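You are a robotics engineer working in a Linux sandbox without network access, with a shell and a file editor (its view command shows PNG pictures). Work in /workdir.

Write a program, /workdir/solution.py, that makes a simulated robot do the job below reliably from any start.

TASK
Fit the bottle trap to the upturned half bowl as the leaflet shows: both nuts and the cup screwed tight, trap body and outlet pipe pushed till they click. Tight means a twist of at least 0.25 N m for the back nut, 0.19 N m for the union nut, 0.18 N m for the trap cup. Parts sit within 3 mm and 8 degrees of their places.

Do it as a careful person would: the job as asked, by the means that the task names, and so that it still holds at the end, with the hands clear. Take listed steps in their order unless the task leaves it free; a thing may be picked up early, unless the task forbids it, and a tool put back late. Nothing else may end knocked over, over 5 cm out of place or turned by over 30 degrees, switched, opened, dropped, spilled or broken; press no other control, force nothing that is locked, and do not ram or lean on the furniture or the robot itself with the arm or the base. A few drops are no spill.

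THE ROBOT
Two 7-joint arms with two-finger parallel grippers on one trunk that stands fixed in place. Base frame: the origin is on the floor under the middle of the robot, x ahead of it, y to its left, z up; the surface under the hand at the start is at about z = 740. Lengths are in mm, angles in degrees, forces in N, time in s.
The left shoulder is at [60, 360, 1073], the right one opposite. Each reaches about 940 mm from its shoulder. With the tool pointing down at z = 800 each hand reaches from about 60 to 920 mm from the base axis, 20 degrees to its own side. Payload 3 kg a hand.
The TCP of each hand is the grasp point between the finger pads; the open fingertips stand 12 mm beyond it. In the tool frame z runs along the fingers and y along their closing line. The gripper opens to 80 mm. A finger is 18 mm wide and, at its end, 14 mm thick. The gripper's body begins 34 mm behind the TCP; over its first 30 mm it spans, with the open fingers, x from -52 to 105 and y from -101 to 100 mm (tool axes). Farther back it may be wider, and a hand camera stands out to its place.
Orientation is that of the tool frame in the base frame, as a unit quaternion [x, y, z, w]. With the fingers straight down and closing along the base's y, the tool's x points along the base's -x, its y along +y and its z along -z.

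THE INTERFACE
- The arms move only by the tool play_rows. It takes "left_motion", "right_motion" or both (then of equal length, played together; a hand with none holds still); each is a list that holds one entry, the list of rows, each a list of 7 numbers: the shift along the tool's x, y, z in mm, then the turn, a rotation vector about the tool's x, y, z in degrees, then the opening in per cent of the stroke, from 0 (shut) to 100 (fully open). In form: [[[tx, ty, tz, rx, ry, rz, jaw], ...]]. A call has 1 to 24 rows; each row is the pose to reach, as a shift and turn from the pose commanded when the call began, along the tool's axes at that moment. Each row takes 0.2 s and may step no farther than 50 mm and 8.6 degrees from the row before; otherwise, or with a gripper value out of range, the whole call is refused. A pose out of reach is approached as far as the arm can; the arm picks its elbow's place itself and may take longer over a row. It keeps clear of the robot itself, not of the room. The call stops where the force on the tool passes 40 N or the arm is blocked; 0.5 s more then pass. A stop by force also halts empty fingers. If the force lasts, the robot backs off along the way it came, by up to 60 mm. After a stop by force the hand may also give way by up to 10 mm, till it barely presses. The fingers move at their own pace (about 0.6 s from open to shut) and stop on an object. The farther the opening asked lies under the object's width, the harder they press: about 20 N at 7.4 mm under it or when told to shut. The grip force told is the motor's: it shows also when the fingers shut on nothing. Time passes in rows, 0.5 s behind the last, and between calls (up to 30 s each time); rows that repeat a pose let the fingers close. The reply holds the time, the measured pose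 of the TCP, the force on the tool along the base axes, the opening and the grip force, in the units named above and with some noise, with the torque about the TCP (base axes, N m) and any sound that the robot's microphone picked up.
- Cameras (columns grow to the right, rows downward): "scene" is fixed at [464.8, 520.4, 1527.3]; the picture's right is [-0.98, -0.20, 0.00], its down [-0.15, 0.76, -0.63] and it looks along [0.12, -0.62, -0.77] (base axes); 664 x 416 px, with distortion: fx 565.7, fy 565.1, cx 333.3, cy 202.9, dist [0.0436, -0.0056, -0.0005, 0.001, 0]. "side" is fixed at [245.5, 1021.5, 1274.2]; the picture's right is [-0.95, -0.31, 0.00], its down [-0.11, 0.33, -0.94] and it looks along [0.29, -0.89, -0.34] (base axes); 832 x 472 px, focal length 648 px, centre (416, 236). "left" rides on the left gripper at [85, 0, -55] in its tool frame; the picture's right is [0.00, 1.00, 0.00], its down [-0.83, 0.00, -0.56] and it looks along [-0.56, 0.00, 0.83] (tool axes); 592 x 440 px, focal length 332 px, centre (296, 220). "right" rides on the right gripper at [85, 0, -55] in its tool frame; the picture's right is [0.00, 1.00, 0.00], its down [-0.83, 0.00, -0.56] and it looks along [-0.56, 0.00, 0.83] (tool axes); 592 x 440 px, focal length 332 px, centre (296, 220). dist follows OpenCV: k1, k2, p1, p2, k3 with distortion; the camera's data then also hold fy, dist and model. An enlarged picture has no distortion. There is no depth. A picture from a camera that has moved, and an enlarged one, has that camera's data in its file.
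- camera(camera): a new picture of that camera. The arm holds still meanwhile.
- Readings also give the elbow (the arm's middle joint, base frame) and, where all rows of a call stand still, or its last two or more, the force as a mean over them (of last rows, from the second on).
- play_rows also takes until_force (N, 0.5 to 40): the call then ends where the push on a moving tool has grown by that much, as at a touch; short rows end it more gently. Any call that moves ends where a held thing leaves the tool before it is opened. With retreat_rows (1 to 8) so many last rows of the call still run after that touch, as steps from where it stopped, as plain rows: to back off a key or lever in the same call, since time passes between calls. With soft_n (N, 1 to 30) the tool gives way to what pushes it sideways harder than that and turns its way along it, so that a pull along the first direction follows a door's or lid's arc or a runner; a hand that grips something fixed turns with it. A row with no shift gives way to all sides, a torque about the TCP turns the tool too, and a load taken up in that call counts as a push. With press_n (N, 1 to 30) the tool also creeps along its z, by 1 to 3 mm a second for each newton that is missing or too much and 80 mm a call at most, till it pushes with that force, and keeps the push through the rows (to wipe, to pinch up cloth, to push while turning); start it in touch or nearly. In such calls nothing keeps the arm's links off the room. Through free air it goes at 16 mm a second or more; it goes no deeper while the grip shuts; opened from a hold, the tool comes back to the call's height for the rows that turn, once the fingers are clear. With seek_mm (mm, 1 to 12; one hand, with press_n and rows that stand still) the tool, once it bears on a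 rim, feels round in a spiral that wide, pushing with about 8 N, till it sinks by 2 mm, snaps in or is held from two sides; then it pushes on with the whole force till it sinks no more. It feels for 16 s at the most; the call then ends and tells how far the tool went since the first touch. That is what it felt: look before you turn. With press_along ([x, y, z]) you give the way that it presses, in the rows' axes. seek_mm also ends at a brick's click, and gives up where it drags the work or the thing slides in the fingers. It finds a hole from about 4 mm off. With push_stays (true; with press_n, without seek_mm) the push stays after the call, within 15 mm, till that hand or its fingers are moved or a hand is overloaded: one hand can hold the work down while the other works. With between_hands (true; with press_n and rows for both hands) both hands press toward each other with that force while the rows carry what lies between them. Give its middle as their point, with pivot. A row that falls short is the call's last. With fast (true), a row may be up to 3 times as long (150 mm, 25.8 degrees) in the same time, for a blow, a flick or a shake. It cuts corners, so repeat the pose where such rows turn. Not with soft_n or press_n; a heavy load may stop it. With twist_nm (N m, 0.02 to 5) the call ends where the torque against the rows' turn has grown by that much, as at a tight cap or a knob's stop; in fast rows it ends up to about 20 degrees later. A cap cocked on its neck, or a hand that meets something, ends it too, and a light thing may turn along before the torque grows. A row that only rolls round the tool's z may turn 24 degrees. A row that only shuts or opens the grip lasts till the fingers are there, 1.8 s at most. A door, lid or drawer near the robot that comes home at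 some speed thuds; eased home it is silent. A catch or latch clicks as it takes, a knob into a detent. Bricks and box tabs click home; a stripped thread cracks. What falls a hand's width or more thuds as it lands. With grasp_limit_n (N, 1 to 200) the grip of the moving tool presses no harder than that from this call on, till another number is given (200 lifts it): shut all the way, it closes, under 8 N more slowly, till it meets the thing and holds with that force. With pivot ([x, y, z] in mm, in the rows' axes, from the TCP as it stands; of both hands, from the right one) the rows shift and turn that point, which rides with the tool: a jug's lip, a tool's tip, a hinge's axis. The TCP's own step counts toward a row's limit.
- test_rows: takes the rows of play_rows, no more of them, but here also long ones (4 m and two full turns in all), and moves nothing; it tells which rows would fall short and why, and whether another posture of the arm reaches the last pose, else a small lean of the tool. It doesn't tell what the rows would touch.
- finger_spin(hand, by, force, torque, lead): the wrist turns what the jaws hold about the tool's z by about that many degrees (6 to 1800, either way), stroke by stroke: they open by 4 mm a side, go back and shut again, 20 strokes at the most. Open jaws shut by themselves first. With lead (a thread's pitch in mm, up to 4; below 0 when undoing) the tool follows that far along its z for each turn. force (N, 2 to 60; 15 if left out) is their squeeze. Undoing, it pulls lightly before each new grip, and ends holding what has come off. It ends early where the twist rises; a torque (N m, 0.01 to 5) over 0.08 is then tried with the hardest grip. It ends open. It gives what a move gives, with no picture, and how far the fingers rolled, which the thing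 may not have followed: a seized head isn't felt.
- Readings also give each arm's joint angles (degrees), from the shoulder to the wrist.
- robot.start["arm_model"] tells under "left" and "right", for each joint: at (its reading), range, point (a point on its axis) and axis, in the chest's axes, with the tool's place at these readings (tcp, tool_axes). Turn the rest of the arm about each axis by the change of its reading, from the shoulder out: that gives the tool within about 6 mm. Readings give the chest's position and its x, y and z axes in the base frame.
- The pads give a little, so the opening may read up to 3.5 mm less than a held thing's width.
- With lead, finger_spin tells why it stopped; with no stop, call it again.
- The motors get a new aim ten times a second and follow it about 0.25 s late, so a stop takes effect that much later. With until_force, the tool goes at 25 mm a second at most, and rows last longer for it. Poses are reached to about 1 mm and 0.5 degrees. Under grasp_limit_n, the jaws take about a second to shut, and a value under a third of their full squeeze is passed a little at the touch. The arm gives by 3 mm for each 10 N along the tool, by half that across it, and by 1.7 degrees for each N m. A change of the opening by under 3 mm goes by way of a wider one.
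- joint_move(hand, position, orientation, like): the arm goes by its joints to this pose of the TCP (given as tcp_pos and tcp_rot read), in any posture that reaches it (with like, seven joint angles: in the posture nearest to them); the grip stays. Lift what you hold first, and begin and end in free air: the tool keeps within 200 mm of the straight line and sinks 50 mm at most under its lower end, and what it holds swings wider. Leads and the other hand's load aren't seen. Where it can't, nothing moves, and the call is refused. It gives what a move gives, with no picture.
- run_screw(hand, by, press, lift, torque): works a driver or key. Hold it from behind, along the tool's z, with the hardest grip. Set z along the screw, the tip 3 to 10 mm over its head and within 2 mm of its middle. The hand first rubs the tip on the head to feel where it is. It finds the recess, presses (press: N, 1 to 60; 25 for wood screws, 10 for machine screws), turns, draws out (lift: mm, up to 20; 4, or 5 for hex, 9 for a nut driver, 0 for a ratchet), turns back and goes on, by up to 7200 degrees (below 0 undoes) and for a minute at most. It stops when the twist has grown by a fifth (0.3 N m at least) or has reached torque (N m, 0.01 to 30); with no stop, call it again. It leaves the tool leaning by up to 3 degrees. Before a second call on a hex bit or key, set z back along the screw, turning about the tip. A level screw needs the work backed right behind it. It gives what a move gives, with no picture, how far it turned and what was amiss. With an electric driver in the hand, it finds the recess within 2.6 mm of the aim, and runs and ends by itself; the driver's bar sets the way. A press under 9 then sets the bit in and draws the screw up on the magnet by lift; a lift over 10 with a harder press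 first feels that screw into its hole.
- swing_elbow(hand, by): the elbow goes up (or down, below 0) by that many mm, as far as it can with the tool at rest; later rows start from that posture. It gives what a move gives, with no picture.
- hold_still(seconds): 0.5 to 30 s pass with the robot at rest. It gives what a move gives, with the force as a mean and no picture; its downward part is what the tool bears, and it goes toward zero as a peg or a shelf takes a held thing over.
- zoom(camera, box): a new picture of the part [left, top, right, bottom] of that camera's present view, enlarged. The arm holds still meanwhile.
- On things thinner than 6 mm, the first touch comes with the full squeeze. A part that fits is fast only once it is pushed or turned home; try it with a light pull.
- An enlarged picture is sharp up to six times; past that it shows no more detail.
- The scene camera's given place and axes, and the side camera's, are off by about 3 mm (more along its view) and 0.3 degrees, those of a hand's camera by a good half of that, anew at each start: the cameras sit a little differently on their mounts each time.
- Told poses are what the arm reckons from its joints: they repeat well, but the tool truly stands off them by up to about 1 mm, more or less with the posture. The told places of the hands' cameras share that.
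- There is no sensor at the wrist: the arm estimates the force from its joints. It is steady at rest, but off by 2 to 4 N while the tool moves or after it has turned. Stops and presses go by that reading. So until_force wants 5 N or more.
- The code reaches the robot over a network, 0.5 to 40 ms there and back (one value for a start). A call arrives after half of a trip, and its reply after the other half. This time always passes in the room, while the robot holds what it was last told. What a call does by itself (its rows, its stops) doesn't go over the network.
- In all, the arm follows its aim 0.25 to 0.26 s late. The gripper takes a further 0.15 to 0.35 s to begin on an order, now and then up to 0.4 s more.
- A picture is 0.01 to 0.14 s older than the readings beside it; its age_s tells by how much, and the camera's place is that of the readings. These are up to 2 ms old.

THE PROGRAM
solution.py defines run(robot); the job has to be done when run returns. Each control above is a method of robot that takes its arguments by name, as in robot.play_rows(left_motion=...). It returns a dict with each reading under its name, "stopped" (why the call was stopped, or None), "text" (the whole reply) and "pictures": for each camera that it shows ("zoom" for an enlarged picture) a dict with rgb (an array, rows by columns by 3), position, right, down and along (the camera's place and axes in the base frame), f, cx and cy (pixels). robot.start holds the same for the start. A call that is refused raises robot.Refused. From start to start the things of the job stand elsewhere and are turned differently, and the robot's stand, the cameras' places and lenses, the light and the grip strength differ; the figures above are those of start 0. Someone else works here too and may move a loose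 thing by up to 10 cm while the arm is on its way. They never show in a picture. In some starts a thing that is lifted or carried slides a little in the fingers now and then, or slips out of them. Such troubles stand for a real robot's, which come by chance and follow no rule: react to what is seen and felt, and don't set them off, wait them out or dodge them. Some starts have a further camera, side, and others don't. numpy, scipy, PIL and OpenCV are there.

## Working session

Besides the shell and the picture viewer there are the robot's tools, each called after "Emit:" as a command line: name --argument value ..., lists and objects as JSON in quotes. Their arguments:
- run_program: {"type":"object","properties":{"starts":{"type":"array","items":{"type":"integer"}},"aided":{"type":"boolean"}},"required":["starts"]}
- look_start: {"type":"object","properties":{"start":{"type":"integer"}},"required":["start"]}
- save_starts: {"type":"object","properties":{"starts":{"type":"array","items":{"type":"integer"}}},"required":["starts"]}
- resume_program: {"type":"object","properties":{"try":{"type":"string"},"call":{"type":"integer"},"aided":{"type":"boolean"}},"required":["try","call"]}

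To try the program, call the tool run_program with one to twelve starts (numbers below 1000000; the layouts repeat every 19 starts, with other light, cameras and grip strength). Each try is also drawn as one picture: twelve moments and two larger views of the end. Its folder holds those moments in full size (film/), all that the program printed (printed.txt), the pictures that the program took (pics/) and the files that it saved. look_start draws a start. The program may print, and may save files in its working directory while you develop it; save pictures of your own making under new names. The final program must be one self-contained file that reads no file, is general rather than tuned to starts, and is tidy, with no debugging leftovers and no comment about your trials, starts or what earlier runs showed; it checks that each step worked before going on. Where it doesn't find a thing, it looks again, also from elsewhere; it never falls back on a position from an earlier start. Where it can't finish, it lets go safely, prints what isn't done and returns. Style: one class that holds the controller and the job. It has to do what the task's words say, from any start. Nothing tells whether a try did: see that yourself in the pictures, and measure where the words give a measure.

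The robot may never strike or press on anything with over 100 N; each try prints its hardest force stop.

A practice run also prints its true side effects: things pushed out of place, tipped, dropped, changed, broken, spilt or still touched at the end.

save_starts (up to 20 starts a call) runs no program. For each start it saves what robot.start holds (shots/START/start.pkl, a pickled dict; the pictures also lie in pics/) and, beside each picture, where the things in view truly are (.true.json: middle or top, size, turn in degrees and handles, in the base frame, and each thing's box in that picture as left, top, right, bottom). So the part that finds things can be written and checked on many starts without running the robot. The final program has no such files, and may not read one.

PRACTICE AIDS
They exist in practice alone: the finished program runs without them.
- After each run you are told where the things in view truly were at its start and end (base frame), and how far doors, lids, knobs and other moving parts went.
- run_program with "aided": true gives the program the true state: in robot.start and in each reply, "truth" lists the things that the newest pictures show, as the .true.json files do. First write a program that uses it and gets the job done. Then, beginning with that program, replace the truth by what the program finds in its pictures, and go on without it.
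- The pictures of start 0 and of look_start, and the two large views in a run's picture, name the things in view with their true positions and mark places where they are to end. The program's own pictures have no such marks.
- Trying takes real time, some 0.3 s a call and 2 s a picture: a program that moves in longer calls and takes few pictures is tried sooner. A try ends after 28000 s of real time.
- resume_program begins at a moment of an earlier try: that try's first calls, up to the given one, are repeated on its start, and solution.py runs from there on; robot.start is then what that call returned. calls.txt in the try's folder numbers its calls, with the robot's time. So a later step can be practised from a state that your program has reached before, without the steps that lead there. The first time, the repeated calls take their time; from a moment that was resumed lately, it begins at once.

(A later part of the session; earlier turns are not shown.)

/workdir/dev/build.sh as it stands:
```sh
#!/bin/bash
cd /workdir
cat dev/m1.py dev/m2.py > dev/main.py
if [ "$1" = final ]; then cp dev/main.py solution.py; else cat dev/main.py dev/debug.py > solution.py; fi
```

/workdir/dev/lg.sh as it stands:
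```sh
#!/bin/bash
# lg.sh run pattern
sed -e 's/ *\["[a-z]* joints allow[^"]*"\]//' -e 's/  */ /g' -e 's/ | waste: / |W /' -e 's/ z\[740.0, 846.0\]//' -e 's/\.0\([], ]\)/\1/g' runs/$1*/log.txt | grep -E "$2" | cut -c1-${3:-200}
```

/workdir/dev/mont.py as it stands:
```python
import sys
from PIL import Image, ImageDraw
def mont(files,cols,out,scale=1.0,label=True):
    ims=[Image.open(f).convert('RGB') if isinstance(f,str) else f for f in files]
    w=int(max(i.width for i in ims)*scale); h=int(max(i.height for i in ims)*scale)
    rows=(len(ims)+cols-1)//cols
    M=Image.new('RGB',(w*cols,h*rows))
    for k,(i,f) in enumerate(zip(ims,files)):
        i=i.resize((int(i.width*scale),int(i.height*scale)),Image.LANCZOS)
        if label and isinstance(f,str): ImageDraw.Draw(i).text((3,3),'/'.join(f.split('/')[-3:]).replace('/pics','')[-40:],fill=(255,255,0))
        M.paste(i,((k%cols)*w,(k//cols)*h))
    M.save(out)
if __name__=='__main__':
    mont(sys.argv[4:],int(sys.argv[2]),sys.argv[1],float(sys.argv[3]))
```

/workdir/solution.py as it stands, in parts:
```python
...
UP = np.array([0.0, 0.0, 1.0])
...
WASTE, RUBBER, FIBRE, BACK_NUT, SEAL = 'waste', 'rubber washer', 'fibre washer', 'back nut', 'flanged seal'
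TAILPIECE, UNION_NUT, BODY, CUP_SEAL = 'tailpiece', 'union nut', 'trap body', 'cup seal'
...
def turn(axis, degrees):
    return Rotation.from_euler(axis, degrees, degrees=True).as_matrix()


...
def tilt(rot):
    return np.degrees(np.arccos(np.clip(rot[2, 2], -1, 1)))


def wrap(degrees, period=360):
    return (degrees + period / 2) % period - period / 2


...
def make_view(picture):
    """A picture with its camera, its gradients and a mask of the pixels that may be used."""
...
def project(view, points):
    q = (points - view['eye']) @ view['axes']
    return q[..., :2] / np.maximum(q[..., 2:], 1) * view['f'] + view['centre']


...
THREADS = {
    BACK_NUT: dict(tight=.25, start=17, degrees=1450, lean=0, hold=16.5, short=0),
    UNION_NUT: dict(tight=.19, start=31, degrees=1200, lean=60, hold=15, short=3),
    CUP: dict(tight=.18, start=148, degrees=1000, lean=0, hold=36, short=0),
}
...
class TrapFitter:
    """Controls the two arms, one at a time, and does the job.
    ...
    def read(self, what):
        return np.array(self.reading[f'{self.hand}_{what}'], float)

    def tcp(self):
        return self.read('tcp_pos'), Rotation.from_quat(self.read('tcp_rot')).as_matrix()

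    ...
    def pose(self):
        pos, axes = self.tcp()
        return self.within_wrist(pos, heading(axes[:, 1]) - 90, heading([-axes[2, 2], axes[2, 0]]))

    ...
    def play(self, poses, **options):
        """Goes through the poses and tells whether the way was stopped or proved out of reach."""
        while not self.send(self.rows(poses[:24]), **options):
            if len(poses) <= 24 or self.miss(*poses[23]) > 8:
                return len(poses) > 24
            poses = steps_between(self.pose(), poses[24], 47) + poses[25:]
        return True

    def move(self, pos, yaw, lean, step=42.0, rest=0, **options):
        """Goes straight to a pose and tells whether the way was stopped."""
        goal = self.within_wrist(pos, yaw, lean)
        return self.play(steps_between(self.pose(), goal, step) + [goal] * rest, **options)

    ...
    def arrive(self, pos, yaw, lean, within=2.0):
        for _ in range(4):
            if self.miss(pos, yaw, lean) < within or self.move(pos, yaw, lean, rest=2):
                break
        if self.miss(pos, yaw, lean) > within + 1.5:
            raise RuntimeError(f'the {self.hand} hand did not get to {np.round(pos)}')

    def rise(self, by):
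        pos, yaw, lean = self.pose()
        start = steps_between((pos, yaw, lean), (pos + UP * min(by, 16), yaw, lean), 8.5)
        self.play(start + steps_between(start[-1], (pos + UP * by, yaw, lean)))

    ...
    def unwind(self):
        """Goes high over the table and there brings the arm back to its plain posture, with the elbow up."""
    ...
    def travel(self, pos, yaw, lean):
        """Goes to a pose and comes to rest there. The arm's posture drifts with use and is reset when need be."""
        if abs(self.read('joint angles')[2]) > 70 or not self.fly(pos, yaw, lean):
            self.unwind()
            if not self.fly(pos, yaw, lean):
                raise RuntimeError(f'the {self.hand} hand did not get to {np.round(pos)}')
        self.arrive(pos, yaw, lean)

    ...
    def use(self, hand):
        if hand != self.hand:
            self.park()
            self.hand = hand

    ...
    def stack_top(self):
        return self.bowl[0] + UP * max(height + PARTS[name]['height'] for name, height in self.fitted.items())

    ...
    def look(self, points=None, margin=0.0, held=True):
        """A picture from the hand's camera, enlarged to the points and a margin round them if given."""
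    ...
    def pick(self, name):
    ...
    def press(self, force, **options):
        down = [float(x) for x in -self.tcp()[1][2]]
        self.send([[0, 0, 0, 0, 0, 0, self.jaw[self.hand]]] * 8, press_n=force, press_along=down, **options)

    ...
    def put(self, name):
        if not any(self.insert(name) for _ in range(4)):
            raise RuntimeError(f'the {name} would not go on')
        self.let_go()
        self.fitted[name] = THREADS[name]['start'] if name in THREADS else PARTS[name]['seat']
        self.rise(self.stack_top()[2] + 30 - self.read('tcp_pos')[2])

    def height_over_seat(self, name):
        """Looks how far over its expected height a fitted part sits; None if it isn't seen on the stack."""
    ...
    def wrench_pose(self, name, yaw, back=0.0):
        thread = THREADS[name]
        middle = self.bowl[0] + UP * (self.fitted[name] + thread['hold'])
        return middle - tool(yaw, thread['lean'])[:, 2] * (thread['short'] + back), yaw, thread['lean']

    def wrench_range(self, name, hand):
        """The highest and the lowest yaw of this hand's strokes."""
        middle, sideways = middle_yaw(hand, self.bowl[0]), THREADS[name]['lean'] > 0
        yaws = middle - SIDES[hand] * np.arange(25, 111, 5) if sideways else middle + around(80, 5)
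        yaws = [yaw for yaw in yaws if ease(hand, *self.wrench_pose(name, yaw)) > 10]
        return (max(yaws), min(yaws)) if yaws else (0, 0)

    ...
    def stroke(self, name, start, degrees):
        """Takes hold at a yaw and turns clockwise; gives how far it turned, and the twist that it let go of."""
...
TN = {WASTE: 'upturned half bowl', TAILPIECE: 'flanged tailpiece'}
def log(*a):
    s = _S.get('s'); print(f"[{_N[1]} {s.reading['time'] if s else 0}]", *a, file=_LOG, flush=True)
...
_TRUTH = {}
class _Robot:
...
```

```bash
cd /workdir; cat > dev/strokes.sh <<'EOF'
#!/bin/bash
dev/lg.sh $1 'stroke \(' 190 | grep -v '!!' | sed -E 's/^\[([0-9]+) [0-9.]+\] stroke \((\w+) (\w+) ([-0-9.]+) ([-0-9.]+)\) -> \(([-0-9.]+) ([-0-9.]+)\)[^|]*yaw ([-0-9]+) tilt [0-9]+ \|W[^|]*yaw ([-0-9]+).*/\2\3 \5 \6 \7 \8 \9 \1/' | awk '{ if ($1!=p) {printf "\n%s@%s: ", $1, $7; n=0}; p=$1; if ($2>45 && $4<0.2 && $2-$3<2) {n+=$3} else {if (n) printf "%.0f.. ", n; n=0; r=($5-$6+720+180)%360-180; printf "[%.0f%s %.0f r%s b%s] ", $3, ($2-$3>3 ? "/" int($2) : ""), $4*100, r, $6} }'; echo
EOF
chmod +x dev/strokes.sh; for s in 44 45 46 48; do echo "== $s"; dev/strokes.sh 031_start$s; done
```

```text
== 44

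backnut@150: 1435.. [11 25 r10 b-87] [10 18 r2 b-88] [11 18 r3 b-89] [11 0 r2 b-89] [10 55 r2 b-90] 
unionnut@317: 1049.. [35/75 -7 r-20 b-91] [-11 -9 r-9 b-91] [-22 1 r13 b-91] [41/75 -5 r-19 b-96] [-11 4 r-8 b-96] [-22 9 r13 b-96] 75.. [18/49 -22 r-60 b-100] [-11 -6 r-49 b-100] [-22 -3 r-28 b-100] [15/64 9 r-26 b-103] [-11 -27 r-16 b-103] [11 2 r-28 b-103] [10 54 r-34 b-103] 
== 45

backnut@177: 1435.. [11 31 r-10 b-92] [10 48 r-16 b-92] 
unionnut@326: [63/75 -7 r-58 b-93] [55/75 14 r-114 b-93] [-11 12 r-104 b-93] [-22 9 r-82 b-93] [61/75 26 r-144 b-93] [-11 10 r-134 b-92] [-22 17 r-112 b-92] [59/75 8 r-171 b-93] [-10 -1 r-161 b-92] [-22 5 r-140 b-92] [59/75 0 r161 b-92] [-11 8 r171 b-92] [-22 8 r-168 b-92] [63/75 4 r131 b-93] [63/75 5 r67 b-93] [60/75 -4 r7 b-93] [-11 4 r17 b-93] [-22 6 r39 b-93] [64/75 3 r-25 b-93] [56/75 12 r-80 b-93] [-10 -3 r-70 b-93] [-22 7 r-48 b-93] [63/75 6 r-111 b-93] 74.. [65/75 -9 r111 b-94] [71/75 11 r40 b-94] [64/75 1 r-23 b-94] [62/75 -2 r-85 b-94] [62/75 5 r-148 b-94] [60/75 7 r153 b-94] [-11 -10 r163 b-94] [-22 2 r-175 b-94] [60/75 11 r125 b-94] [-11 17 r136 b-94] [-22 -14 r158 b-94] 75.. [70/75 2 r13 b-95] [50/75 -2 r-37 b-95] [-11 5 r-26 b-95] [-21 -21 r-5 b-95] [6/75 -10 r0 b-104] [-11 -2 r12 b-104] [-22 11 r33 b-104] [30/75 4 r8 b-108] [-11 7 r18 b-108] [-22 3 r41 b-108] [38/75 -15 r12 b-114] [-11 -1 r24 b-114] [-22 -4 r46 b-114] [64/75 0 r-18 b-114] [17/64 -7 r-17 b-122] [-11 -8 r-7 b-121] [-21 -9 r14 b-121] [9/75 -21 r8 b-123] [-11 7 r19 b-123] [-22 7 r41 b-123] [8/75 22 r34 b-124] [-11 -1 r46 b-124] [-22 -10 r68 b-124] [57/75 -1 r13 b-125] [-11 -4 r25 b-125] [-22 19 r47 b-124] [44/75 3 r9 b-128] [-11 -13 r20 b-128] [-22 5 r41 b-127] [38/75 -13 r7 b-130] [-10 -36 r17 b-130] [11 -11 r6 b-130] [10 28 r-2 b-131] [10 29 r-2 b-134] [10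 63 r-3 b-143] 
== 46

backnut@152: 1435.. [10 21 r74 b-89] [10 80 r65 b-90] 
unionnut@299: 1105.. [8/79 5 r-20 b-101] [-11 -9 r-9 b-101] [-22 -7 r12 b-100] [29/85 -4 r-4 b-106] [-11 5 r6 b-106] [-22 -5 r26 b-106] [33/85 -8 r3 b-112] [-11 21 r13 b-111] [-22 6 r35 b-111] [50/85 -1 r-9 b-116] [-11 16 r2 b-117] [-22 6 r23 b-116] [32/85 8 r1 b-122] [-11 7 r11 b-122] [-22 -1 r34 b-122] [36/85 6 r4 b-126] [-11 11 r14 b-125] [-22 13 r36 b-125] 85.. [11 3 r-60 b-126] [9 78 r-60 b-133] [-10 -27 r-51 b-132] [10 93 r-50 b-138] 
== 48

backnut@149: 1435.. [10 20 r141 b-81] [9 51 r134 b-81] 
unionnut@316: 1184.. [10 39 r-95 b-92] [-10 -9 r-89 b-90] [-22 -7 r-67 b-90] [20/34 0 r-76 b-94] [-11 4 r-65 b-94] [-22 -12 r-44 b-94] [20/46 -9 r-50 b-96] [-11 17 r-39 b-97] [-22 7 r-17 b-96] [10/59 -9 r-14 b-99] [-11 10 r-2 b-99] [-22 3 r19 b-99] [42/82 3 r-9 b-103] [-11 14 r2 b-103] [-22 2 r23 b-103] [73 42 r-49 b-104] [-11 2 r-37 b-104] [-22 -6 r-16 b-104] [27/33 9 r-26 b-106] [-11 -20 r-15 b-106] [-22 -9 r6 b-106] [40 3 r-35 b-106] [11 21 r-35 b-107] [10 27 r-35 b-111] [-11 1 r-25 b-111] [-22 -7 r-2 b-111] [22 4 r-24 b-111] [10 44 r-24 b-112] [-11 -3 r-13 b-112] [-22 11 r9 b-112] [33 -6 r-24 b-112] [10 51 r-24 b-113] [-11 6 r-13 b-113] [-22 4 r8 b-113] [33 -3 r-25 b-113] [10 28 r-24 b-114] [-11 -1 r-13 b-114] [-22 -12 r8 b-114] [33 -3 r-24 b-114] [11 -1 r-35 b-114] [11 14 r-46 b-114] [9 86 r-46 b-115] [-11 -3 r-35 b-115] [-22 9 r-13 b-115] [11 -6 r-24 b-115] [11 -2 r-34 b-115] [11 16 r-45 b-115] [11 3 r-57 b-115] [11 0 r-67 b-115] [11 5 r-78 b-115] [10 37 r-88 b-115] [-11 0 r-77 b-115] [-22 13 r-55 b-115] [11 10 r-66 b-115] [11 -3 r-77 b-115] [11 48 r-88 b-115] [-11 -7 r-77 b-115] [-22 15 r-55 b-115] [11 -4 r-66 b-115] [11 12 r-77 b-115] [10 41 r-87 b-115] [-11 -2 r-77 b-115] [-22 0 r-55 b-115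] [11 0 r-66 b-115] [9 90 r-66 b-116] [-11 9 r-55 b-115] [-22 -5 r-33 b-115] [22 31 r-43 b-117] [-11 15 r-32 b-117] [-21 -25 r-11 b-117] 
```

```bash
cd /workdir && dev/lg.sh 031_start48 'press_n|stroke' 200 | awk '/press_n/{c=$0} /stroke \(union/{print c " ## " $0}' | sed -E 's/^\[([0-9]+) [0-9.]+\] call \{[^}]*\} /\1 /; s/ g [0-9.]+ q7 [-0-9.]+//; s/stopped in row.*##/STOP/; s/(## )?\[[0-9]+ [0-9.]+\] stroke \(union nut//; s/union nut: \[[^]]*\] z//; s/ tilt [0-9]+ \|W \[[^]]*\]//; s/ tilt 0//' | sed -n '12,48p' | cut -c1-150; sed -n '/ 4[0-9][0-9] /p' runs/031_start48/joints.txt | head -0
```

```text
373 [646.7, 61.7, 852.5] F [3, -4, 8.7] T -0.08 w 55.5   -96.77 85.00) -> (84.94 -0.04) [835, 856] yaw -31 yaw -86
378 [646.8, 61.6, 851.1] F [4.1, -4.5, 6] T -0.14 w 55.9   -96.77 85.00) -> (85.16 0.00) [834, 855] yaw -116 yaw -87
383 [645.7, 62.6, 849.7] F [0, 1.8, 0.5] T -0.53 w 55.3 STOP  -96.77 80.40) -> (79.18 -0.45) [834, 855] yaw 175 yaw -90
387 [647.7, 60.6, 848.4] F [-3.5, 2.8, 8.1] T -0.05 w 55.2   -96.77 11.00) -> (10.26 0.39) [834, 855] yaw 173 yaw -92
394 [646.2, 61.2, 850.1] F [-2.3, 0.9, 11] T -0.38 w 55.7   -139.27 -11) -> (-10.45 -0.09) [834, 855] yaw -179 yaw -90
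401 [646, 60.1, 850.5] F [-3, 2.1, 9] T -0.42 w 55.6   -139.27 -22) -> (-22.13 -0.07) [834, 855] yaw -157 yaw -90
408 [646.9, 61.4, 849.9] F [-1.3, 2.2, 0.8] T -0.25 w 55.5 STOP  -96.77 34.35) -> (20.15 0.00) [834, 855] yaw -170 yaw -94
414 [645.9, 61.4, 850.2] F [-1.3, 1.8, 11.2] T -0.09 w 55.4   -139.27 -11) -> (-10.88 0.04) [834, 855] yaw -159 yaw -94
421 [645.7, 61.1, 850.9] F [-6.2, 3.7, 11.7] T -0.39 w 55.8   -139.27 -22) -> (-21.78 -0.12) [834, 855] yaw -138 yaw -94
428 [646.8, 59.8, 848.5] F [-1.9, -0.2, 0.2] T -0.25 w 55.6 STOP  -96.77 46.97) -> (20.38 -0.09) [834, 855] yaw -146 yaw -96
432 [646.1, 61.8, 850.9] F [-2.5, 2.5, 11.8] T -0.21 w 55.5   -139.27 -11) -> (-10.99 0.17) [834, 855] yaw -136 yaw -97
440 [646.6, 60.5, 850.9] F [-4.5, 1.5, 8.9] T -0.06 w 55.8   -139.27 -22) -> (-22.16 0.07) [834, 855] yaw -113 yaw -96
447 [647.4, 61.7, 849.9] F [-2.9, 0.9, -0.1] T -0.29 w 55.7 STOP  -96.77 59.76) -> (10.36 -0.09) [834, 855] yaw -113 yaw -99
451 [646, 61.5, 851.2] F [-3.2, 2.3, 14.3] T -0.04 w 55.7   -139.27 -11) -> (-11.44 0.10) [835, 856] yaw -101 yaw -99
458 [645.7, 61, 850.6] F [-6.2, 1.1, 10.5] T -0.3 w 55.5   -139.27 -22) -> (-22.10 0.03) [835, 856] yaw -80 yaw -99
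466 [646, 61.2, 849.4] F [-1.6, 0, -0.3] T -0.3 w 55.7 STOP  -96.77 82.50) -> (41.63 0.03) [835, 856] yaw -112 yaw -103
472 [645.1, 61, 850.7] F [-3.5, 0.2, 10.8] T -0.08 w 55.6   -139.27 -11) -> (-10.94 0.14) [835, 856] yaw -101 yaw -103
479 [646, 61.4, 850.8] F [-6, 4.9, 11.8] T -0.19 w 55.5   -139.27 -22) -> (-21.96 0.02) [835, 856] yaw -80 yaw -103
486 [646.9, 63, 851] F [3.6, -1.6, 6.2] T 0.3 w 55.7   -96.77 73.83) -> (72.91 0.42) [834, 855] yaw -153 yaw -104
493 [645.5, 61.9, 851] F [-6.2, 3.4, 11.9] T -0.28 w 55.2   -139.27 -11) -> (-11.30 0.02) [834, 855] yaw -141 yaw -104
503 [646.1, 61.2, 850.7] F [-5.7, 4.9, 10.7] T -0.25 w 55.9   -139.27 -22) -> (-21.96 -0.06) [834, 855] yaw -120 yaw -104
510 [646.8, 60.4, 848.4] F [-2.7, 0.8, 2] T -0.14 w 55.4 STOP  -96.77 33.88) -> (26.77 0.09) [834, 855] yaw -132 yaw -106
516 [645.4, 60.7, 850.7] F [-3.7, 1.7, 10.8] T -0.53 w 55.4   -139.27 -11) -> (-10.64 -0.20) [834, 855] yaw -121 yaw -106
524 [646.4, 60.9, 851.2] F [-5.1, 5.2, 11.2] T -0.48 w 55.7   -139.27 -22) -> (-21.55 -0.09) [835, 856] yaw -100 yaw -106
531 [647.5, 61.8, 850] F [5.2, 1.4, 7.1] T -0.29 w 55.8   -96.77 39.65) -> (39.87 0.03) [834, 855] yaw -141 yaw -106
538 [647.3, 60, 848.7] F [-3, 1.2, 8.9] T -0.15 w 55.1   -96.77 11.00) -> (10.69 0.21) [834, 855] yaw -142 yaw -107
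545 [649, 63.1, 849.5] F [0.5, 5.9, 10.3] T -0.26 w 55.7   -96.77 11.00) -> (10.31 0.27) [834, 855] yaw -146 yaw -111
552 [645.7, 61, 850.7] F [-5, 1, 13] T -0.33 w 55.5   -139.27 -11) -> (-11.07 0.01) [834, 855] yaw -136 yaw -111
559 [645.9, 61.2, 850.9] F [-3.5, 2.1, 9.9] T -0.42 w 55.7   -139.27 -22) -> (-22.43 -0.07) [835, 856] yaw -113 yaw -111
566 [647.4, 61.9, 850.5] F [-2, 2.6, 10.8] T -0.36 w 55.5   -96.77 22.53) -> (22.46 0.04) [834, 855] yaw -135 yaw -111
575 [647.6, 61, 848.2] F [0.5, 0.8, 8.4] T 0.05 w 55.6   -96.77 11.00) -> (9.89 0.44) [834, 855] yaw -136 yaw -112
583 [646.3, 61.6, 850.8] F [-5.2, 3.4, 12.5] T -0.48 w 55.8   -139.27 -11) -> (-11.22 -0.03) [834, 855] yaw -125 yaw -112
590 [645.7, 61, 850.3] F [-5.7, 2.6, 11.8] T -0.23 w 55.4   -139.27 -22) -> (-21.93 0.11) [835, 856] yaw -103 yaw -112
597 [647.4, 61.7, 850.3] F [0.5, 1.6, 7.3] T -0.25 w 55.6   -96.77 33.00) -> (32.86 -0.06) [834, 855] yaw -136 yaw -112
605 [648.2, 60.5, 849] F [-0.9, 0.5, 9.4] T 0.17 w 55.4   -96.77 11.00) -> (9.82 0.51) [834, 855] yaw -137 yaw -113
613 [645.7, 60.6, 851.2] F [-2.4, -1.3, 10.3] T -0.22 w 55.8   -139.27 -11) -> (-11.15 0.06) [834, 855] yaw -126 yaw -113
621 [646.1, 60.8, 850.4] F [-2.6, 2.7, 10] T -0.35 w 55.2   -139.27 -22) -> (-21.81 0.04) [835, 856] yaw -105 yaw -113
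```

```bash
cd /workdir && ls runs/031_start48/state_*; grep -n "stroke (union" runs/031_start48/log.txt | sed -n 13,14p | cut -c1-80; cat > dev/resume.py <<'EOF'
import sys, glob
run, tag = sys.argv[1:3]
f = glob.glob(f'/workdir/runs/{run}*/state_*{tag}*.pkl')[-1]
open('/workdir/solution.py', 'a').write('\nRESUME = ' + repr(__import__('zlib').compress(open(f, 'rb').read())) + '\nRESUME = __import__("zlib").decompress(RESUME)\n')
print(f)
EOF
cat > dev/exp3.py <<'EOF'

def run(robot):
    s = TrapFitter(_Robot(robot)); _S['s'] = s
    s.__dict__.update(pickle.loads(RESUME))
    s.hand = 'left'; s.jaw['left'] = 84.; s.fitted[UNION_NUT] = 24.4; s.bowl = np.array([647.8, 63., 810]), s.bowl[1]
    th = THREADS[UNION_NUT]; shots = [0]
    sj = s.set_jaws
    def set_jaws(o):
        if o > 10 and s.read('wrist_torque')[2] > .1 and shots[0] < 3:
            for cam in ('scene', 'side'):
                if cam in robot.start['pictures'] or cam == 'scene':
                    p = robot.camera(camera=cam)['pictures'][cam]; v = make_view(p); c = project(v, np.array([648, 62, 845.])); h, w = p['rgb'].shape[:2]
                    Image.fromarray(robot.zoom(camera=cam, box=[int(c[0] - w / 12), int(c[1] - h / 12), int(c[0] + w / 12), int(c[1] + h / 12)])['pictures']['zoom']['rgb']).save(f'shot_{shots[0]}_{cam}.png')
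            shots[0] += 1
        sj(o)
    s.set_jaws = set_jaws
    for rep in range(2):
        for tag, hold, short_ in (('base', 15, 3), ('high', 18, 3), ('short', 15, 7), ('low', 13.5, 7)):
            th.update(hold=18, short=5)
            log('=====', tag)
            s.stroke(UNION_NUT, -160, -24); s.stroke(UNION_NUT, -160, -24)
            th.update(hold=hold, short=short_)
            for k in range(5): s.stroke(UNION_NUT, -96.77, 11)
EOF
dev/build.sh; python dev/resume.py 031_start48 tailpiece; cat dev/exp3.py >> solution.py; sed -n '383,386p' runs/031_start48/calls.txt
```

```text
runs/031_start48/state_116_fibre_washer.pkl
runs/031_start48/state_213_back_nut.pkl
runs/031_start48/state_240_flanged_seal.pkl
runs/031_start48/state_278_tailpiece.pkl
runs/031_start48/state_69_survey.pkl
runs/031_start48/state_94_rubber_washer.pkl
219:[379 697.4] stroke (union nut -96.77 85.00) -> (85.16 0.00) union nut: [647.
221:[384 707.4] stroke (union nut -96.77 80.40) -> (79.18 -0.45) union nut: [647
/workdir/runs/031_start48/state_278_tailpiece.pkl
383 706.1 s play_rows
384 707.4 s play_rows
385 710.5 s play_rows
386 712.5 s play_rows
```

Emit:
resume_program --try "031_start48" --call 384 --aided true

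```text
start 48: the program ran to its end; ended at 1194 s after 413 calls; force stops 0; side effects: none; picture: runs/032_start48/film.png
truly, at the start (base frame, mm): upturned half bowl middle [650.0, 61.0, 793.0], turned -81.0 degrees; rubber washer middle [661.0, 254.0, 751.0], turned -89.0 degrees; fibre washer middle [751.0, 255.0, 750.0], turned -89.0 degrees; flanged seal middle [452.0, -36.0, 748.0], turned 57.0 degrees; flanged tailpiece middle [751.0, -95.0, 771.0], turned -165.0 degrees; dip tube middle [422.0, 39.0, 774.0], turned -60.0 degrees; cup seal middle [841.0, 256.0, 751.0], turned -89.0 degrees; back nut middle [428.0, 155.0, 747.0], turned 64.0 degrees; union nut middle [759.0, -212.0, 751.0], turned -89.0 degrees; trap body middle [644.0, -176.0, 777.0], turned -83.0 degrees; trap cup middle [511.0, -177.0, 764.0], turned 140.0 degrees; outlet pipe middle [426.0, -196.0, 777.0], turned -172.0 degrees; fine filter middle [457.0, -305.0, 769.0], turned -90.0 degrees; sump seal middle [555.0, -305.0, 751.0], turned -90.0 degrees; blue filter cartridge middle [595.0, 362.0, 782.0], turned -90.0 degrees; seal rest middle [555.0, -305.0, 744.0], turned -90.0 degrees
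truly, at the end (base frame, mm): upturned half bowl middle [649.0, 63.0, 793.0], turned -107.0 degrees; rubber washer middle [649.0, 62.0, 812.0], turned -115.0 degrees; fibre washer middle [649.0, 63.0, 816.0], turned -115.0 degrees; flanged seal middle [649.0, 63.0, 845.0], turned 33.0 degrees; flanged tailpiece middle [649.0, 63.0, 879.0], turned 168.0 degrees; dip tube middle [422.0, 39.0, 774.0], turned -60.0 degrees; cup seal middle [840.0, 256.0, 751.0], turned -89.0 degrees; back nut middle [649.0, 63.0, 825.0], turned 28.0 degrees; union nut middle [649.0, 63.0, 845.0], turned -115.0 degrees; trap body middle [644.0, -176.0, 777.0], turned -83.0 degrees; trap cup middle [511.0, -177.0, 764.0], turned 140.0 degrees; outlet pipe middle [426.0, -196.0, 777.0], turned -172.0 degrees; washer rest middle [749.0, 255.0, 744.0], turned -89.0 degrees; trap leaflet middle [952.0, -35.0, 873.0], turned -95.0 degrees; white filter cartridge middle [685.0, 362.0, 782.0], turned -90.0 degrees; blue filter cartridge middle [595.0, 362.0, 782.0], turned -90.0 degrees
```

```bash
cd /workdir; ls runs/032_start48/*.png; dev/lg.sh 032 'press_n|stroke|=====' 220 | awk '/=====/{printf "\n%s: ", $4} /press_n/{c=$0} /stroke \(union/{print c " ## " $0}' | sed -E 's/\[[0-9]+ [0-9.]+\] call \{[^}]*\} \[[^,]*, [^,]*, ([0-9.]+)\].* w ([0-9.]+) .*## .*-> \(([-0-9.]+) ([-0-9.]+)\).*yaw ([-0-9]+) tilt.*yaw ([-0-9]+) tilt.*/\1 \3 \4 \5 \6/' | awk '{ if (NF==5) printf "[z%s %.0f T%.0f r%d] ", $1, $2, $3*100, ($4-$5+900)%360-180; else printf "\n%s ", $0}'
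```

```text
runs/032_start48/film.png
runs/032_start48/shot_0_scene.png
runs/032_start48/shot_1_scene.png
runs/032_start48/shot_2_scene.png

 
base: 853.4 -23.75 -0.07 -170 -88 [z854.7 -24 T0 r-58] [z849.3 10 T52 r-59] [z849.4 9 T87 r-59] [z849.6 10 T82 r-58] [z849.5 10 T56 r-59] [z848.7 10 T43 r-59] 
 
high: 855.1 -24.29 0.08 -135 -100 [z855.2 -24 T-18 r-11] [z852.5 9 T93 r-11] [z852.3 10 T94 r-11] [z852.2 10 T80 r-11] [z852.2 10 T59 r-11] [z851.5 10 T47 r-11] 
 
short: 854.7 -24.18 0.08 -91 -104 [z854.5 -24 T4 r37] [z853.1 11 T0 r26] [z853.1 11 T10 r16] [z852.9 11 T5 r5] [z853.1 10 T10 r-5] [z853.1 11 T6 r-15] 
 
low: 855 -24.12 0.00 -95 -104 [z854.9 -24 T5 r33] [z851.8 11 T-2 r22] [z851.3 11 T6 r13] [z851.3 11 T1 r2] [z851.3 10 T0 r-8] [z850.7 11 T-1 r-19] 
 
base: 854.4 -24.11 0.03 -100 -105 [z854.5 -24 T7 r29] [z850.5 11 T-2 r18] [z850.8 11 T-2 r7] [z850.9 10 T40 r-3] [z850.6 11 T12 r-14] [z848.4 10 T12 r-14] 
 
high: 854.6 -24.06 0.09 -96 -105 [z854.4 -24 T-6 r33] [z854 11 T-6 r22] [z853.4 11 T11 r11] [z853.9 11 T8 r0] [z854.2 11 T-6 r-10] [z853.2 10 T73 r-19] 
 
short: 855 -24.01 -0.02 -101 -105 [z854.6 -24 T-9 r27] [z852.9 11 T-3 r16] [z852.6 11 T-6 r6] [z853 10 T33 r-5] [z851.3 9 T86 r-8] [z852.3 10 T57 r-9] 
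 
low: 855.1 -23.78 0.03 -91 -106 [z854.4 -24 T9 r39] [z851.7 11 T-3 r28] [z851.5 11 T-6 r18] [z850.6 11 T9 r7] [z850.9 11 T10 r-4] [z850.7 10 T46 r-8] 
```

```bash
cd /workdir && python dev/mont.py /tmp/m.png 2 1.0 runs/032_start48/shot_0_scene.png runs/032_start48/shot_2_scene.png
```

```text
(no output)
```

View /tmp/m.png

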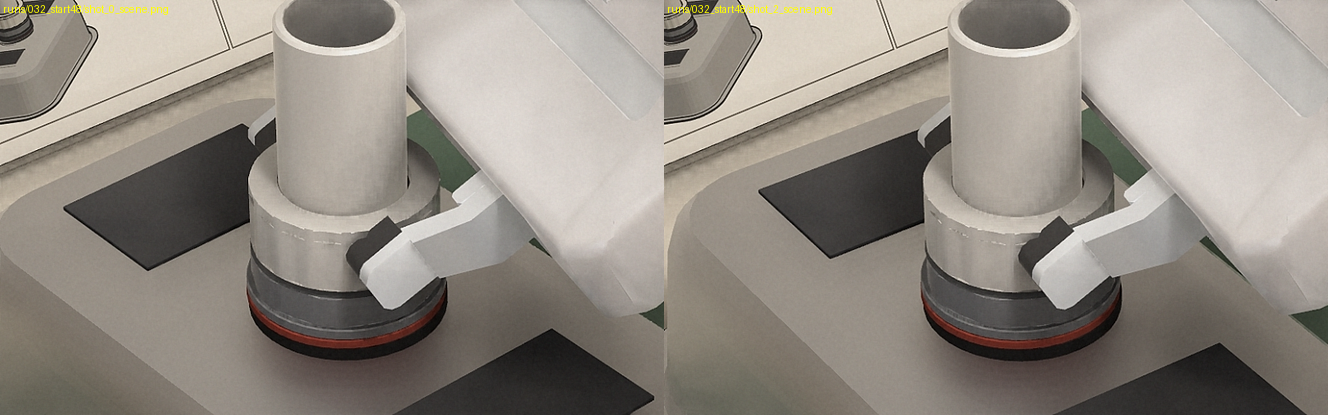

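```bash
cd /workdir && cat > dev/exp3.py <<'EOF'

def run(robot):
    s = TrapFitter(_Robot(robot)); _S['s'] = s
    s.__dict__.update(pickle.loads(RESUME))
    s.hand = 'left'; s.jaw['left'] = 84.; s.fitted[UNION_NUT] = 24.4; s.bowl = np.array([647.8, 63., 810]), s.bowl[1]
    th = THREADS[UNION_NUT]; th.update(hold=16, short=4); mode = ['none']
    sw = s.swing
    def swing(name, yaw, **o):
        if 'press_n' in o:
            o = {} if mode[0] == 'none' else dict(press_n=6, press_along=[-x for x in o['press_along']])
            r = sw(name, yaw, **o); log('    call {press_n}', s.reading['left_tcp_pos'], 'F', s.read('force'), 'w 0 g')
            return r
        return sw(name, yaw)
    s.swing = swing
    def rel():
        return wrap(_TRUTH[UNION_NUT]['yaw'] - _TRUTH[TN[WASTE]]['yaw'])
    for tag in ('none', 'up', 'none', 'up'):
        log('=====', tag); mode[0] = 'none'
        while True:
            s.stroke(UNION_NUT, -160, -40)
            if rel() > -15 and rel() < 120: break
        mode[0] = tag; high = 0
        for k in range(9):
            high += s.stroke(UNION_NUT, -110, 20)[1] > .3
            if high > 1: break
EOF
dev/build.sh; python dev/resume.py 031_start48 tailpiece; cat dev/exp3.py >> solution.py; cat > dev/exp3.sh <<'EOF'
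dev/lg.sh $1 'press_n|stroke|=====' 220 | awk '/=====/{printf "\n%s\n", $4} /press_n/{c=$0} /stroke \(union/{print c " ## " $0}' | sed -E 's/\[[0-9]+ [0-9.]+\] call \{[^}]*\} \[[^,]*, [^,]*, ([0-9.]+)\].* w ([0-9.]+) .*## .*-> \(([-0-9.]+) ([-0-9.]+)\).*yaw ([-0-9]+) tilt.*yaw ([-0-9]+) tilt.*/\1 \3 \4 \5 \6/' | awk '{ if (NF==5) printf "[z%s %.0f T%.0f r%d] ", $1, $2, $3*100, ($4-$5+900)%360-180; else if (NF) printf "\n%s ", $0}'
EOF
```

```text
/workdir/runs/031_start48/state_278_tailpiece.pkl
```

Emit:
resume_program --try "031_start48" --call 384 --aided true

```text
start 48: the program ran to its end; ended at 988 s after 237 calls; force stops 0; side effects: none; picture: runs/033_start48/film.png
truly, at the start (base frame, mm): upturned half bowl middle [650.0, 61.0, 793.0], turned -81.0 degrees; rubber washer middle [661.0, 254.0, 751.0], turned -89.0 degrees; fibre washer middle [751.0, 255.0, 750.0], turned -89.0 degrees; flanged seal middle [452.0, -36.0, 748.0], turned 57.0 degrees; flanged tailpiece middle [751.0, -95.0, 771.0], turned -165.0 degrees; dip tube middle [422.0, 39.0, 774.0], turned -60.0 degrees; cup seal middle [841.0, 256.0, 751.0], turned -89.0 degrees; back nut middle [428.0, 155.0, 747.0], turned 64.0 degrees; union nut middle [759.0, -212.0, 751.0], turned -89.0 degrees; trap body middle [644.0, -176.0, 777.0], turned -83.0 degrees; trap cup middle [511.0, -177.0, 764.0], turned 140.0 degrees; outlet pipe middle [426.0, -196.0, 777.0], turned -172.0 degrees; fine filter middle [457.0, -305.0, 769.0], turned -90.0 degrees; sump seal middle [555.0, -305.0, 751.0], turned -90.0 degrees; blue filter cartridge middle [595.0, 362.0, 782.0], turned -90.0 degrees; seal rest middle [555.0, -305.0, 744.0], turned -90.0 degrees
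truly, at the end (base frame, mm): upturned half bowl middle [655.0, 71.0, 793.0], turned 2.0 degrees; rubber washer middle [655.0, 71.0, 812.0], turned -6.0 degrees; fibre washer middle [654.0, 70.0, 816.0], turned -7.0 degrees; flanged seal middle [655.0, 71.0, 845.0], turned 141.0 degrees; flanged tailpiece middle [655.0, 71.0, 879.0], turned -84.0 degrees; dip tube middle [422.0, 39.0, 774.0], turned -60.0 degrees; cup seal middle [840.0, 256.0, 751.0], turned -89.0 degrees; back nut middle [655.0, 71.0, 825.0], turned 137.0 degrees; union nut middle [655.0, 71.0, 845.0], turned -6.0 degrees; trap body middle [644.0, -176.0, 777.0], turned -83.0 degrees; trap cup middle [511.0, -177.0, 764.0], turned 140.0 degrees; outlet pipe middle [426.0, -196.0, 777.0], turned -172.0 degrees; washer rest middle [749.0, 255.0, 744.0], turned -89.0 degrees; white filter cartridge middle [685.0, 362.0, 782.0], turned -90.0 degrees; trap leaflet middle [952.0, -35.0, 873.0], turned -95.0 degrees; blue filter cartridge middle [595.0, 362.0, 782.0], turned -90.0 degrees
```

```bash
cd /workdir; bash dev/exp3.sh 033
```

```text
none [z851.6 -40 T18 r-81] [z852.4 -40 T-5 r-41] [z852 -40 T9 r-1] [z852.4 20 T-14 r-21] [z852.9 20 T-3 r-41] [z852.3 20 T-11 r-61] [z852.7 19 T33 r-61] [z852.7 19 T48 r-60] 
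up [z852.1 -40 T-17 r-23] [z852.4 -40 T5 r15] [z852.6 20 T5 r-1] [z852.7 20 T3 r-15] [z852.7 20 T20 r-15] [z852.5 20 T-2 r-16] [z852.6 20 T14 r-15] [z853 20 T-8 r-15] [z852.3 20 T2 r-16] [z852.4 20 T18 r-15] [z852.8 20 T-6 r-15] 
none [z852.2 -40 T-3 r23] [z852.2 20 T-3 r4] [z852.7 20 T3 r-16] [z852.1 19 T51 r-17] [z852.2 19 T38 r-16] 
up [z852 -40 T21 r21] [z851.8 20 T-1 r2] [z852.3 20 T24 r-9] [z852.1 20 T6 r-9] [z853.7 20 T-10 r-9] [z852.5 20 T1 r-9] [z852.7 20 T-17 r-9] [z852.6 20 T4 r-9] [z852.6 20 T25 r-8] [z852.3 20 T18 r-8] 
```

```bash
cd /workdir && cat > dev/exp4.py <<'EOF'

def run(robot):
    s = TrapFitter(_Robot(robot)); _S['s'] = s
    s.__dict__.update(pickle.loads(RESUME))
    def rel():
        s.robot.camera(camera=s.hand)
        return wrap(_TRUTH[UNION_NUT]['yaw'] - _TRUTH[TN[WASTE]]['yaw'])
    def shot(tag):
        s.travel(*spot); s.robot.hold_still(seconds=1)
        v = s.look([s.bowl[0] + 37 * UP], 26); Image.fromarray(v['rgb']).save(f'shot_{tag}.png')
    yaw = s.pose()[1]
    spot = (s.bowl[0] + 75 * UP + turn('z', yaw) @ [45, 0, 0] + 55 * UP, yaw, 10)
    shot('a')
    top = s.stack_top()
    s.jaw[s.hand] = 65.; s.travel(top + 30 * UP, yaw, 0); s.arrive(top - 10 * UP, yaw, 0, .6); s.set_jaws(0)
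    for f in (10, 18, 26): s.press(f)
    s.set_jaws(52); s.rise(60)
    shot('b')
    name = UNION_NUT
    s.pick(name); s.put(name); s.height_over_seat(name)
    s.use('left'); s.height_over_seat(name)
    first, last = s.wrench_range(name, 'left'); entry = (first + last) / 2
    s.jaw['left'] = 84.; s.unwind(); s.travel(s.wrench_pose(name, entry, 70)[0] + 130 * UP, entry, 0)
    s.travel(*s.wrench_pose(name, entry, 70)); s.move(*s.wrench_pose(name, entry), step=15)
    log('start rel', rel())
    down = lambda: [float(x) for x in -s.tcp()[1][2]]
    def grip(yaw):
        s.swing(name, yaw); s.arrive(*s.wrench_pose(name, yaw), .8); s.set_jaws(0)
    def go(yaws, **o):
        s.play([s.wrench_pose(name, y) for y in yaws + yaws[-1:]], **o)
    for k in range(12):
        grip(first); go(list(np.linspace(first, first - 85, 13)[1:]), **(dict(press_n=8, press_along=down()) if k < 2 else {})); s.set_jaws(67)
        s.fitted[name] = 31 - 7 * 85 * (k + 1) / 1200
    log('after 1020', rel())
    for mode in ('slow', 'fast', 'slow', 'fast'):
        log('=====', mode); out = []
        for k in range(7):
            grip(first - 10); y = first - 10; r0 = rel(); t0 = s.read('wrist_torque')[2]
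            for j in range(3):
                if mode == 'slow': go([y + 4, y - 3, y - 10, y - 17, y - 22]); y -= 22
                else: go([y + 4, y - 20, y - 22], fast=True); y -= 22
                t = s.read('wrist_torque')[2] - t0; r = rel(); out.append('%d(%.0f)' % (wrap(r0 - r), 100 * t)); 
                r0 = r
            s.set_jaws(67); out.append('r%d b%d|' % (r0, _TRUTH[TN[WASTE]]['yaw']))
            if sum(abs(int(o.split('(')[0])) for o in out[-4:-1]) < 6: break
        log('RES', ' '.join(out))
        back = []
        for k in range(3):
            a = s.stroke(name, entry - 20, -10 if k == 0 else -60); back.append('%.0f T%.0f r%d' % (a[0], 100 * a[1], rel()))
        log('RES back', back)
EOF
dev/build.sh; python dev/resume.py 031_start48 tailpiece; cat dev/exp4.py >> solution.py
```

```text
/workdir/runs/031_start48/state_278_tailpiece.pkl
```

Emit:
resume_program --try "031_start48" --call 278 --aided true

```text
start 48: the program crashed; ended at 501 s after 4 calls; force stops 0; side effects: none; picture: runs/034_start48/film.png
truly, at the start (base frame, mm): upturned half bowl middle [650.0, 61.0, 793.0], turned -81.0 degrees; rubber washer middle [661.0, 254.0, 751.0], turned -89.0 degrees; fibre washer middle [751.0, 255.0, 750.0], turned -89.0 degrees; flanged seal middle [452.0, -36.0, 748.0], turned 57.0 degrees; flanged tailpiece middle [751.0, -95.0, 771.0], turned -165.0 degrees; dip tube middle [422.0, 39.0, 774.0], turned -60.0 degrees; cup seal middle [841.0, 256.0, 751.0], turned -89.0 degrees; back nut middle [428.0, 155.0, 747.0], turned 64.0 degrees; union nut middle [759.0, -212.0, 751.0], turned -89.0 degrees; trap body middle [644.0, -176.0, 777.0], turned -83.0 degrees; trap cup middle [511.0, -177.0, 764.0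], turned 140.0 degrees; outlet pipe middle [426.0, -196.0, 777.0], turned -172.0 degrees; fine filter middle [457.0, -305.0, 769.0], turned -90.0 degrees; sump seal middle [555.0, -305.0, 751.0], turned -90.0 degrees; blue filter cartridge middle [595.0, 362.0, 782.0], turned -90.0 degrees; seal rest middle [555.0, -305.0, 744.0], turned -90.0 degrees
truly, at the end (base frame, mm): upturned half bowl middle [649.0, 63.0, 793.0], turned -81.0 degrees; rubber washer middle [649.0, 63.0, 812.0], turned -90.0 degrees; fibre washer middle [649.0, 64.0, 816.0], turned -90.0 degrees; flanged seal middle [649.0, 64.0, 845.0], turned 58.0 degrees; flanged tailpiece middle [649.0, 64.0, 879.0], turned -165.0 degrees; dip tube middle [422.0, 39.0, 774.0], turned -60.0 degrees; cup seal middle [840.0, 256.0, 751.0], turned -89.0 degrees; back nut middle [649.0, 63.0, 825.0], turned 53.0 degrees; union nut middle [759.0, -212.0, 751.0], turned -89.0 degrees; trap body middle [644.0, -176.0, 777.0], turned -83.0 degrees; trap cup middle [511.0, -177.0, 764.0], turned 140.0 degrees; outlet pipe middle [426.0, -196.0, 777.0], turned -172.0 degrees; washer rest middle [749.0, 255.0, 744.0], turned -89.0 degrees; white filter cartridge middle [685.0, 362.0, 782.0], turned -90.0 degrees; blue filter cartridge middle [595.0, 362.0, 782.0], turned -90.0 degrees; trap leaflet middle [952.0, -35.0, 873.0], turned -95.0 degrees
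Traceback (most recent call last):
  File "solution.py", line 1386, in run
    shot('a')
    ~~~~^^^^^
  File "solution.py", line 1383, in shot
    v = s.look([s.bowl[0] + 37 * UP], 26); Image.fromarray(v['rgb']).save(f'shot_{tag}.png')
  File "solution.py", line 798, in look
    camera = self.camera_at(pos, axes)
  File "solution.py", line 769, in camera_at
    view = make_view(dict(start['pictures'][self.hand], rgb=np.zeros_like(start['pictures'][self.hand]['rgb'])))
                          ~~~~~~~~~~~~~~~~~^^^^^^^^^^^
KeyError: 'right'
```

```bash
cd /workdir; dev/lg.sh 034 'RES|rel|after|=====|!!' 400; dev/lg.sh 034 'press_n' 120 | head -3; python - <<'EOF'
import numpy as np, cv2
from PIL import Image
a,b=[np.array(Image.open(f'/workdir/runs/034_start48/shot_{t}.png')) for t in 'ab']
Image.fromarray(np.hstack([a,b,np.clip(128+2*(a.astype(int)-b),0,255).astype(np.uint8)])[::-1,::-1]).resize((1332,330)).save('/tmp/m.png')
EOF
```

```text
Traceback (most recent call last):
  File "<stdin>", line 3, in <module>
    fp = builtins.open(filename, "rb")
FileNotFoundError: [Errno 2] No such file or directory: '/workdir/runs/034_start48/shot_a.png'
```

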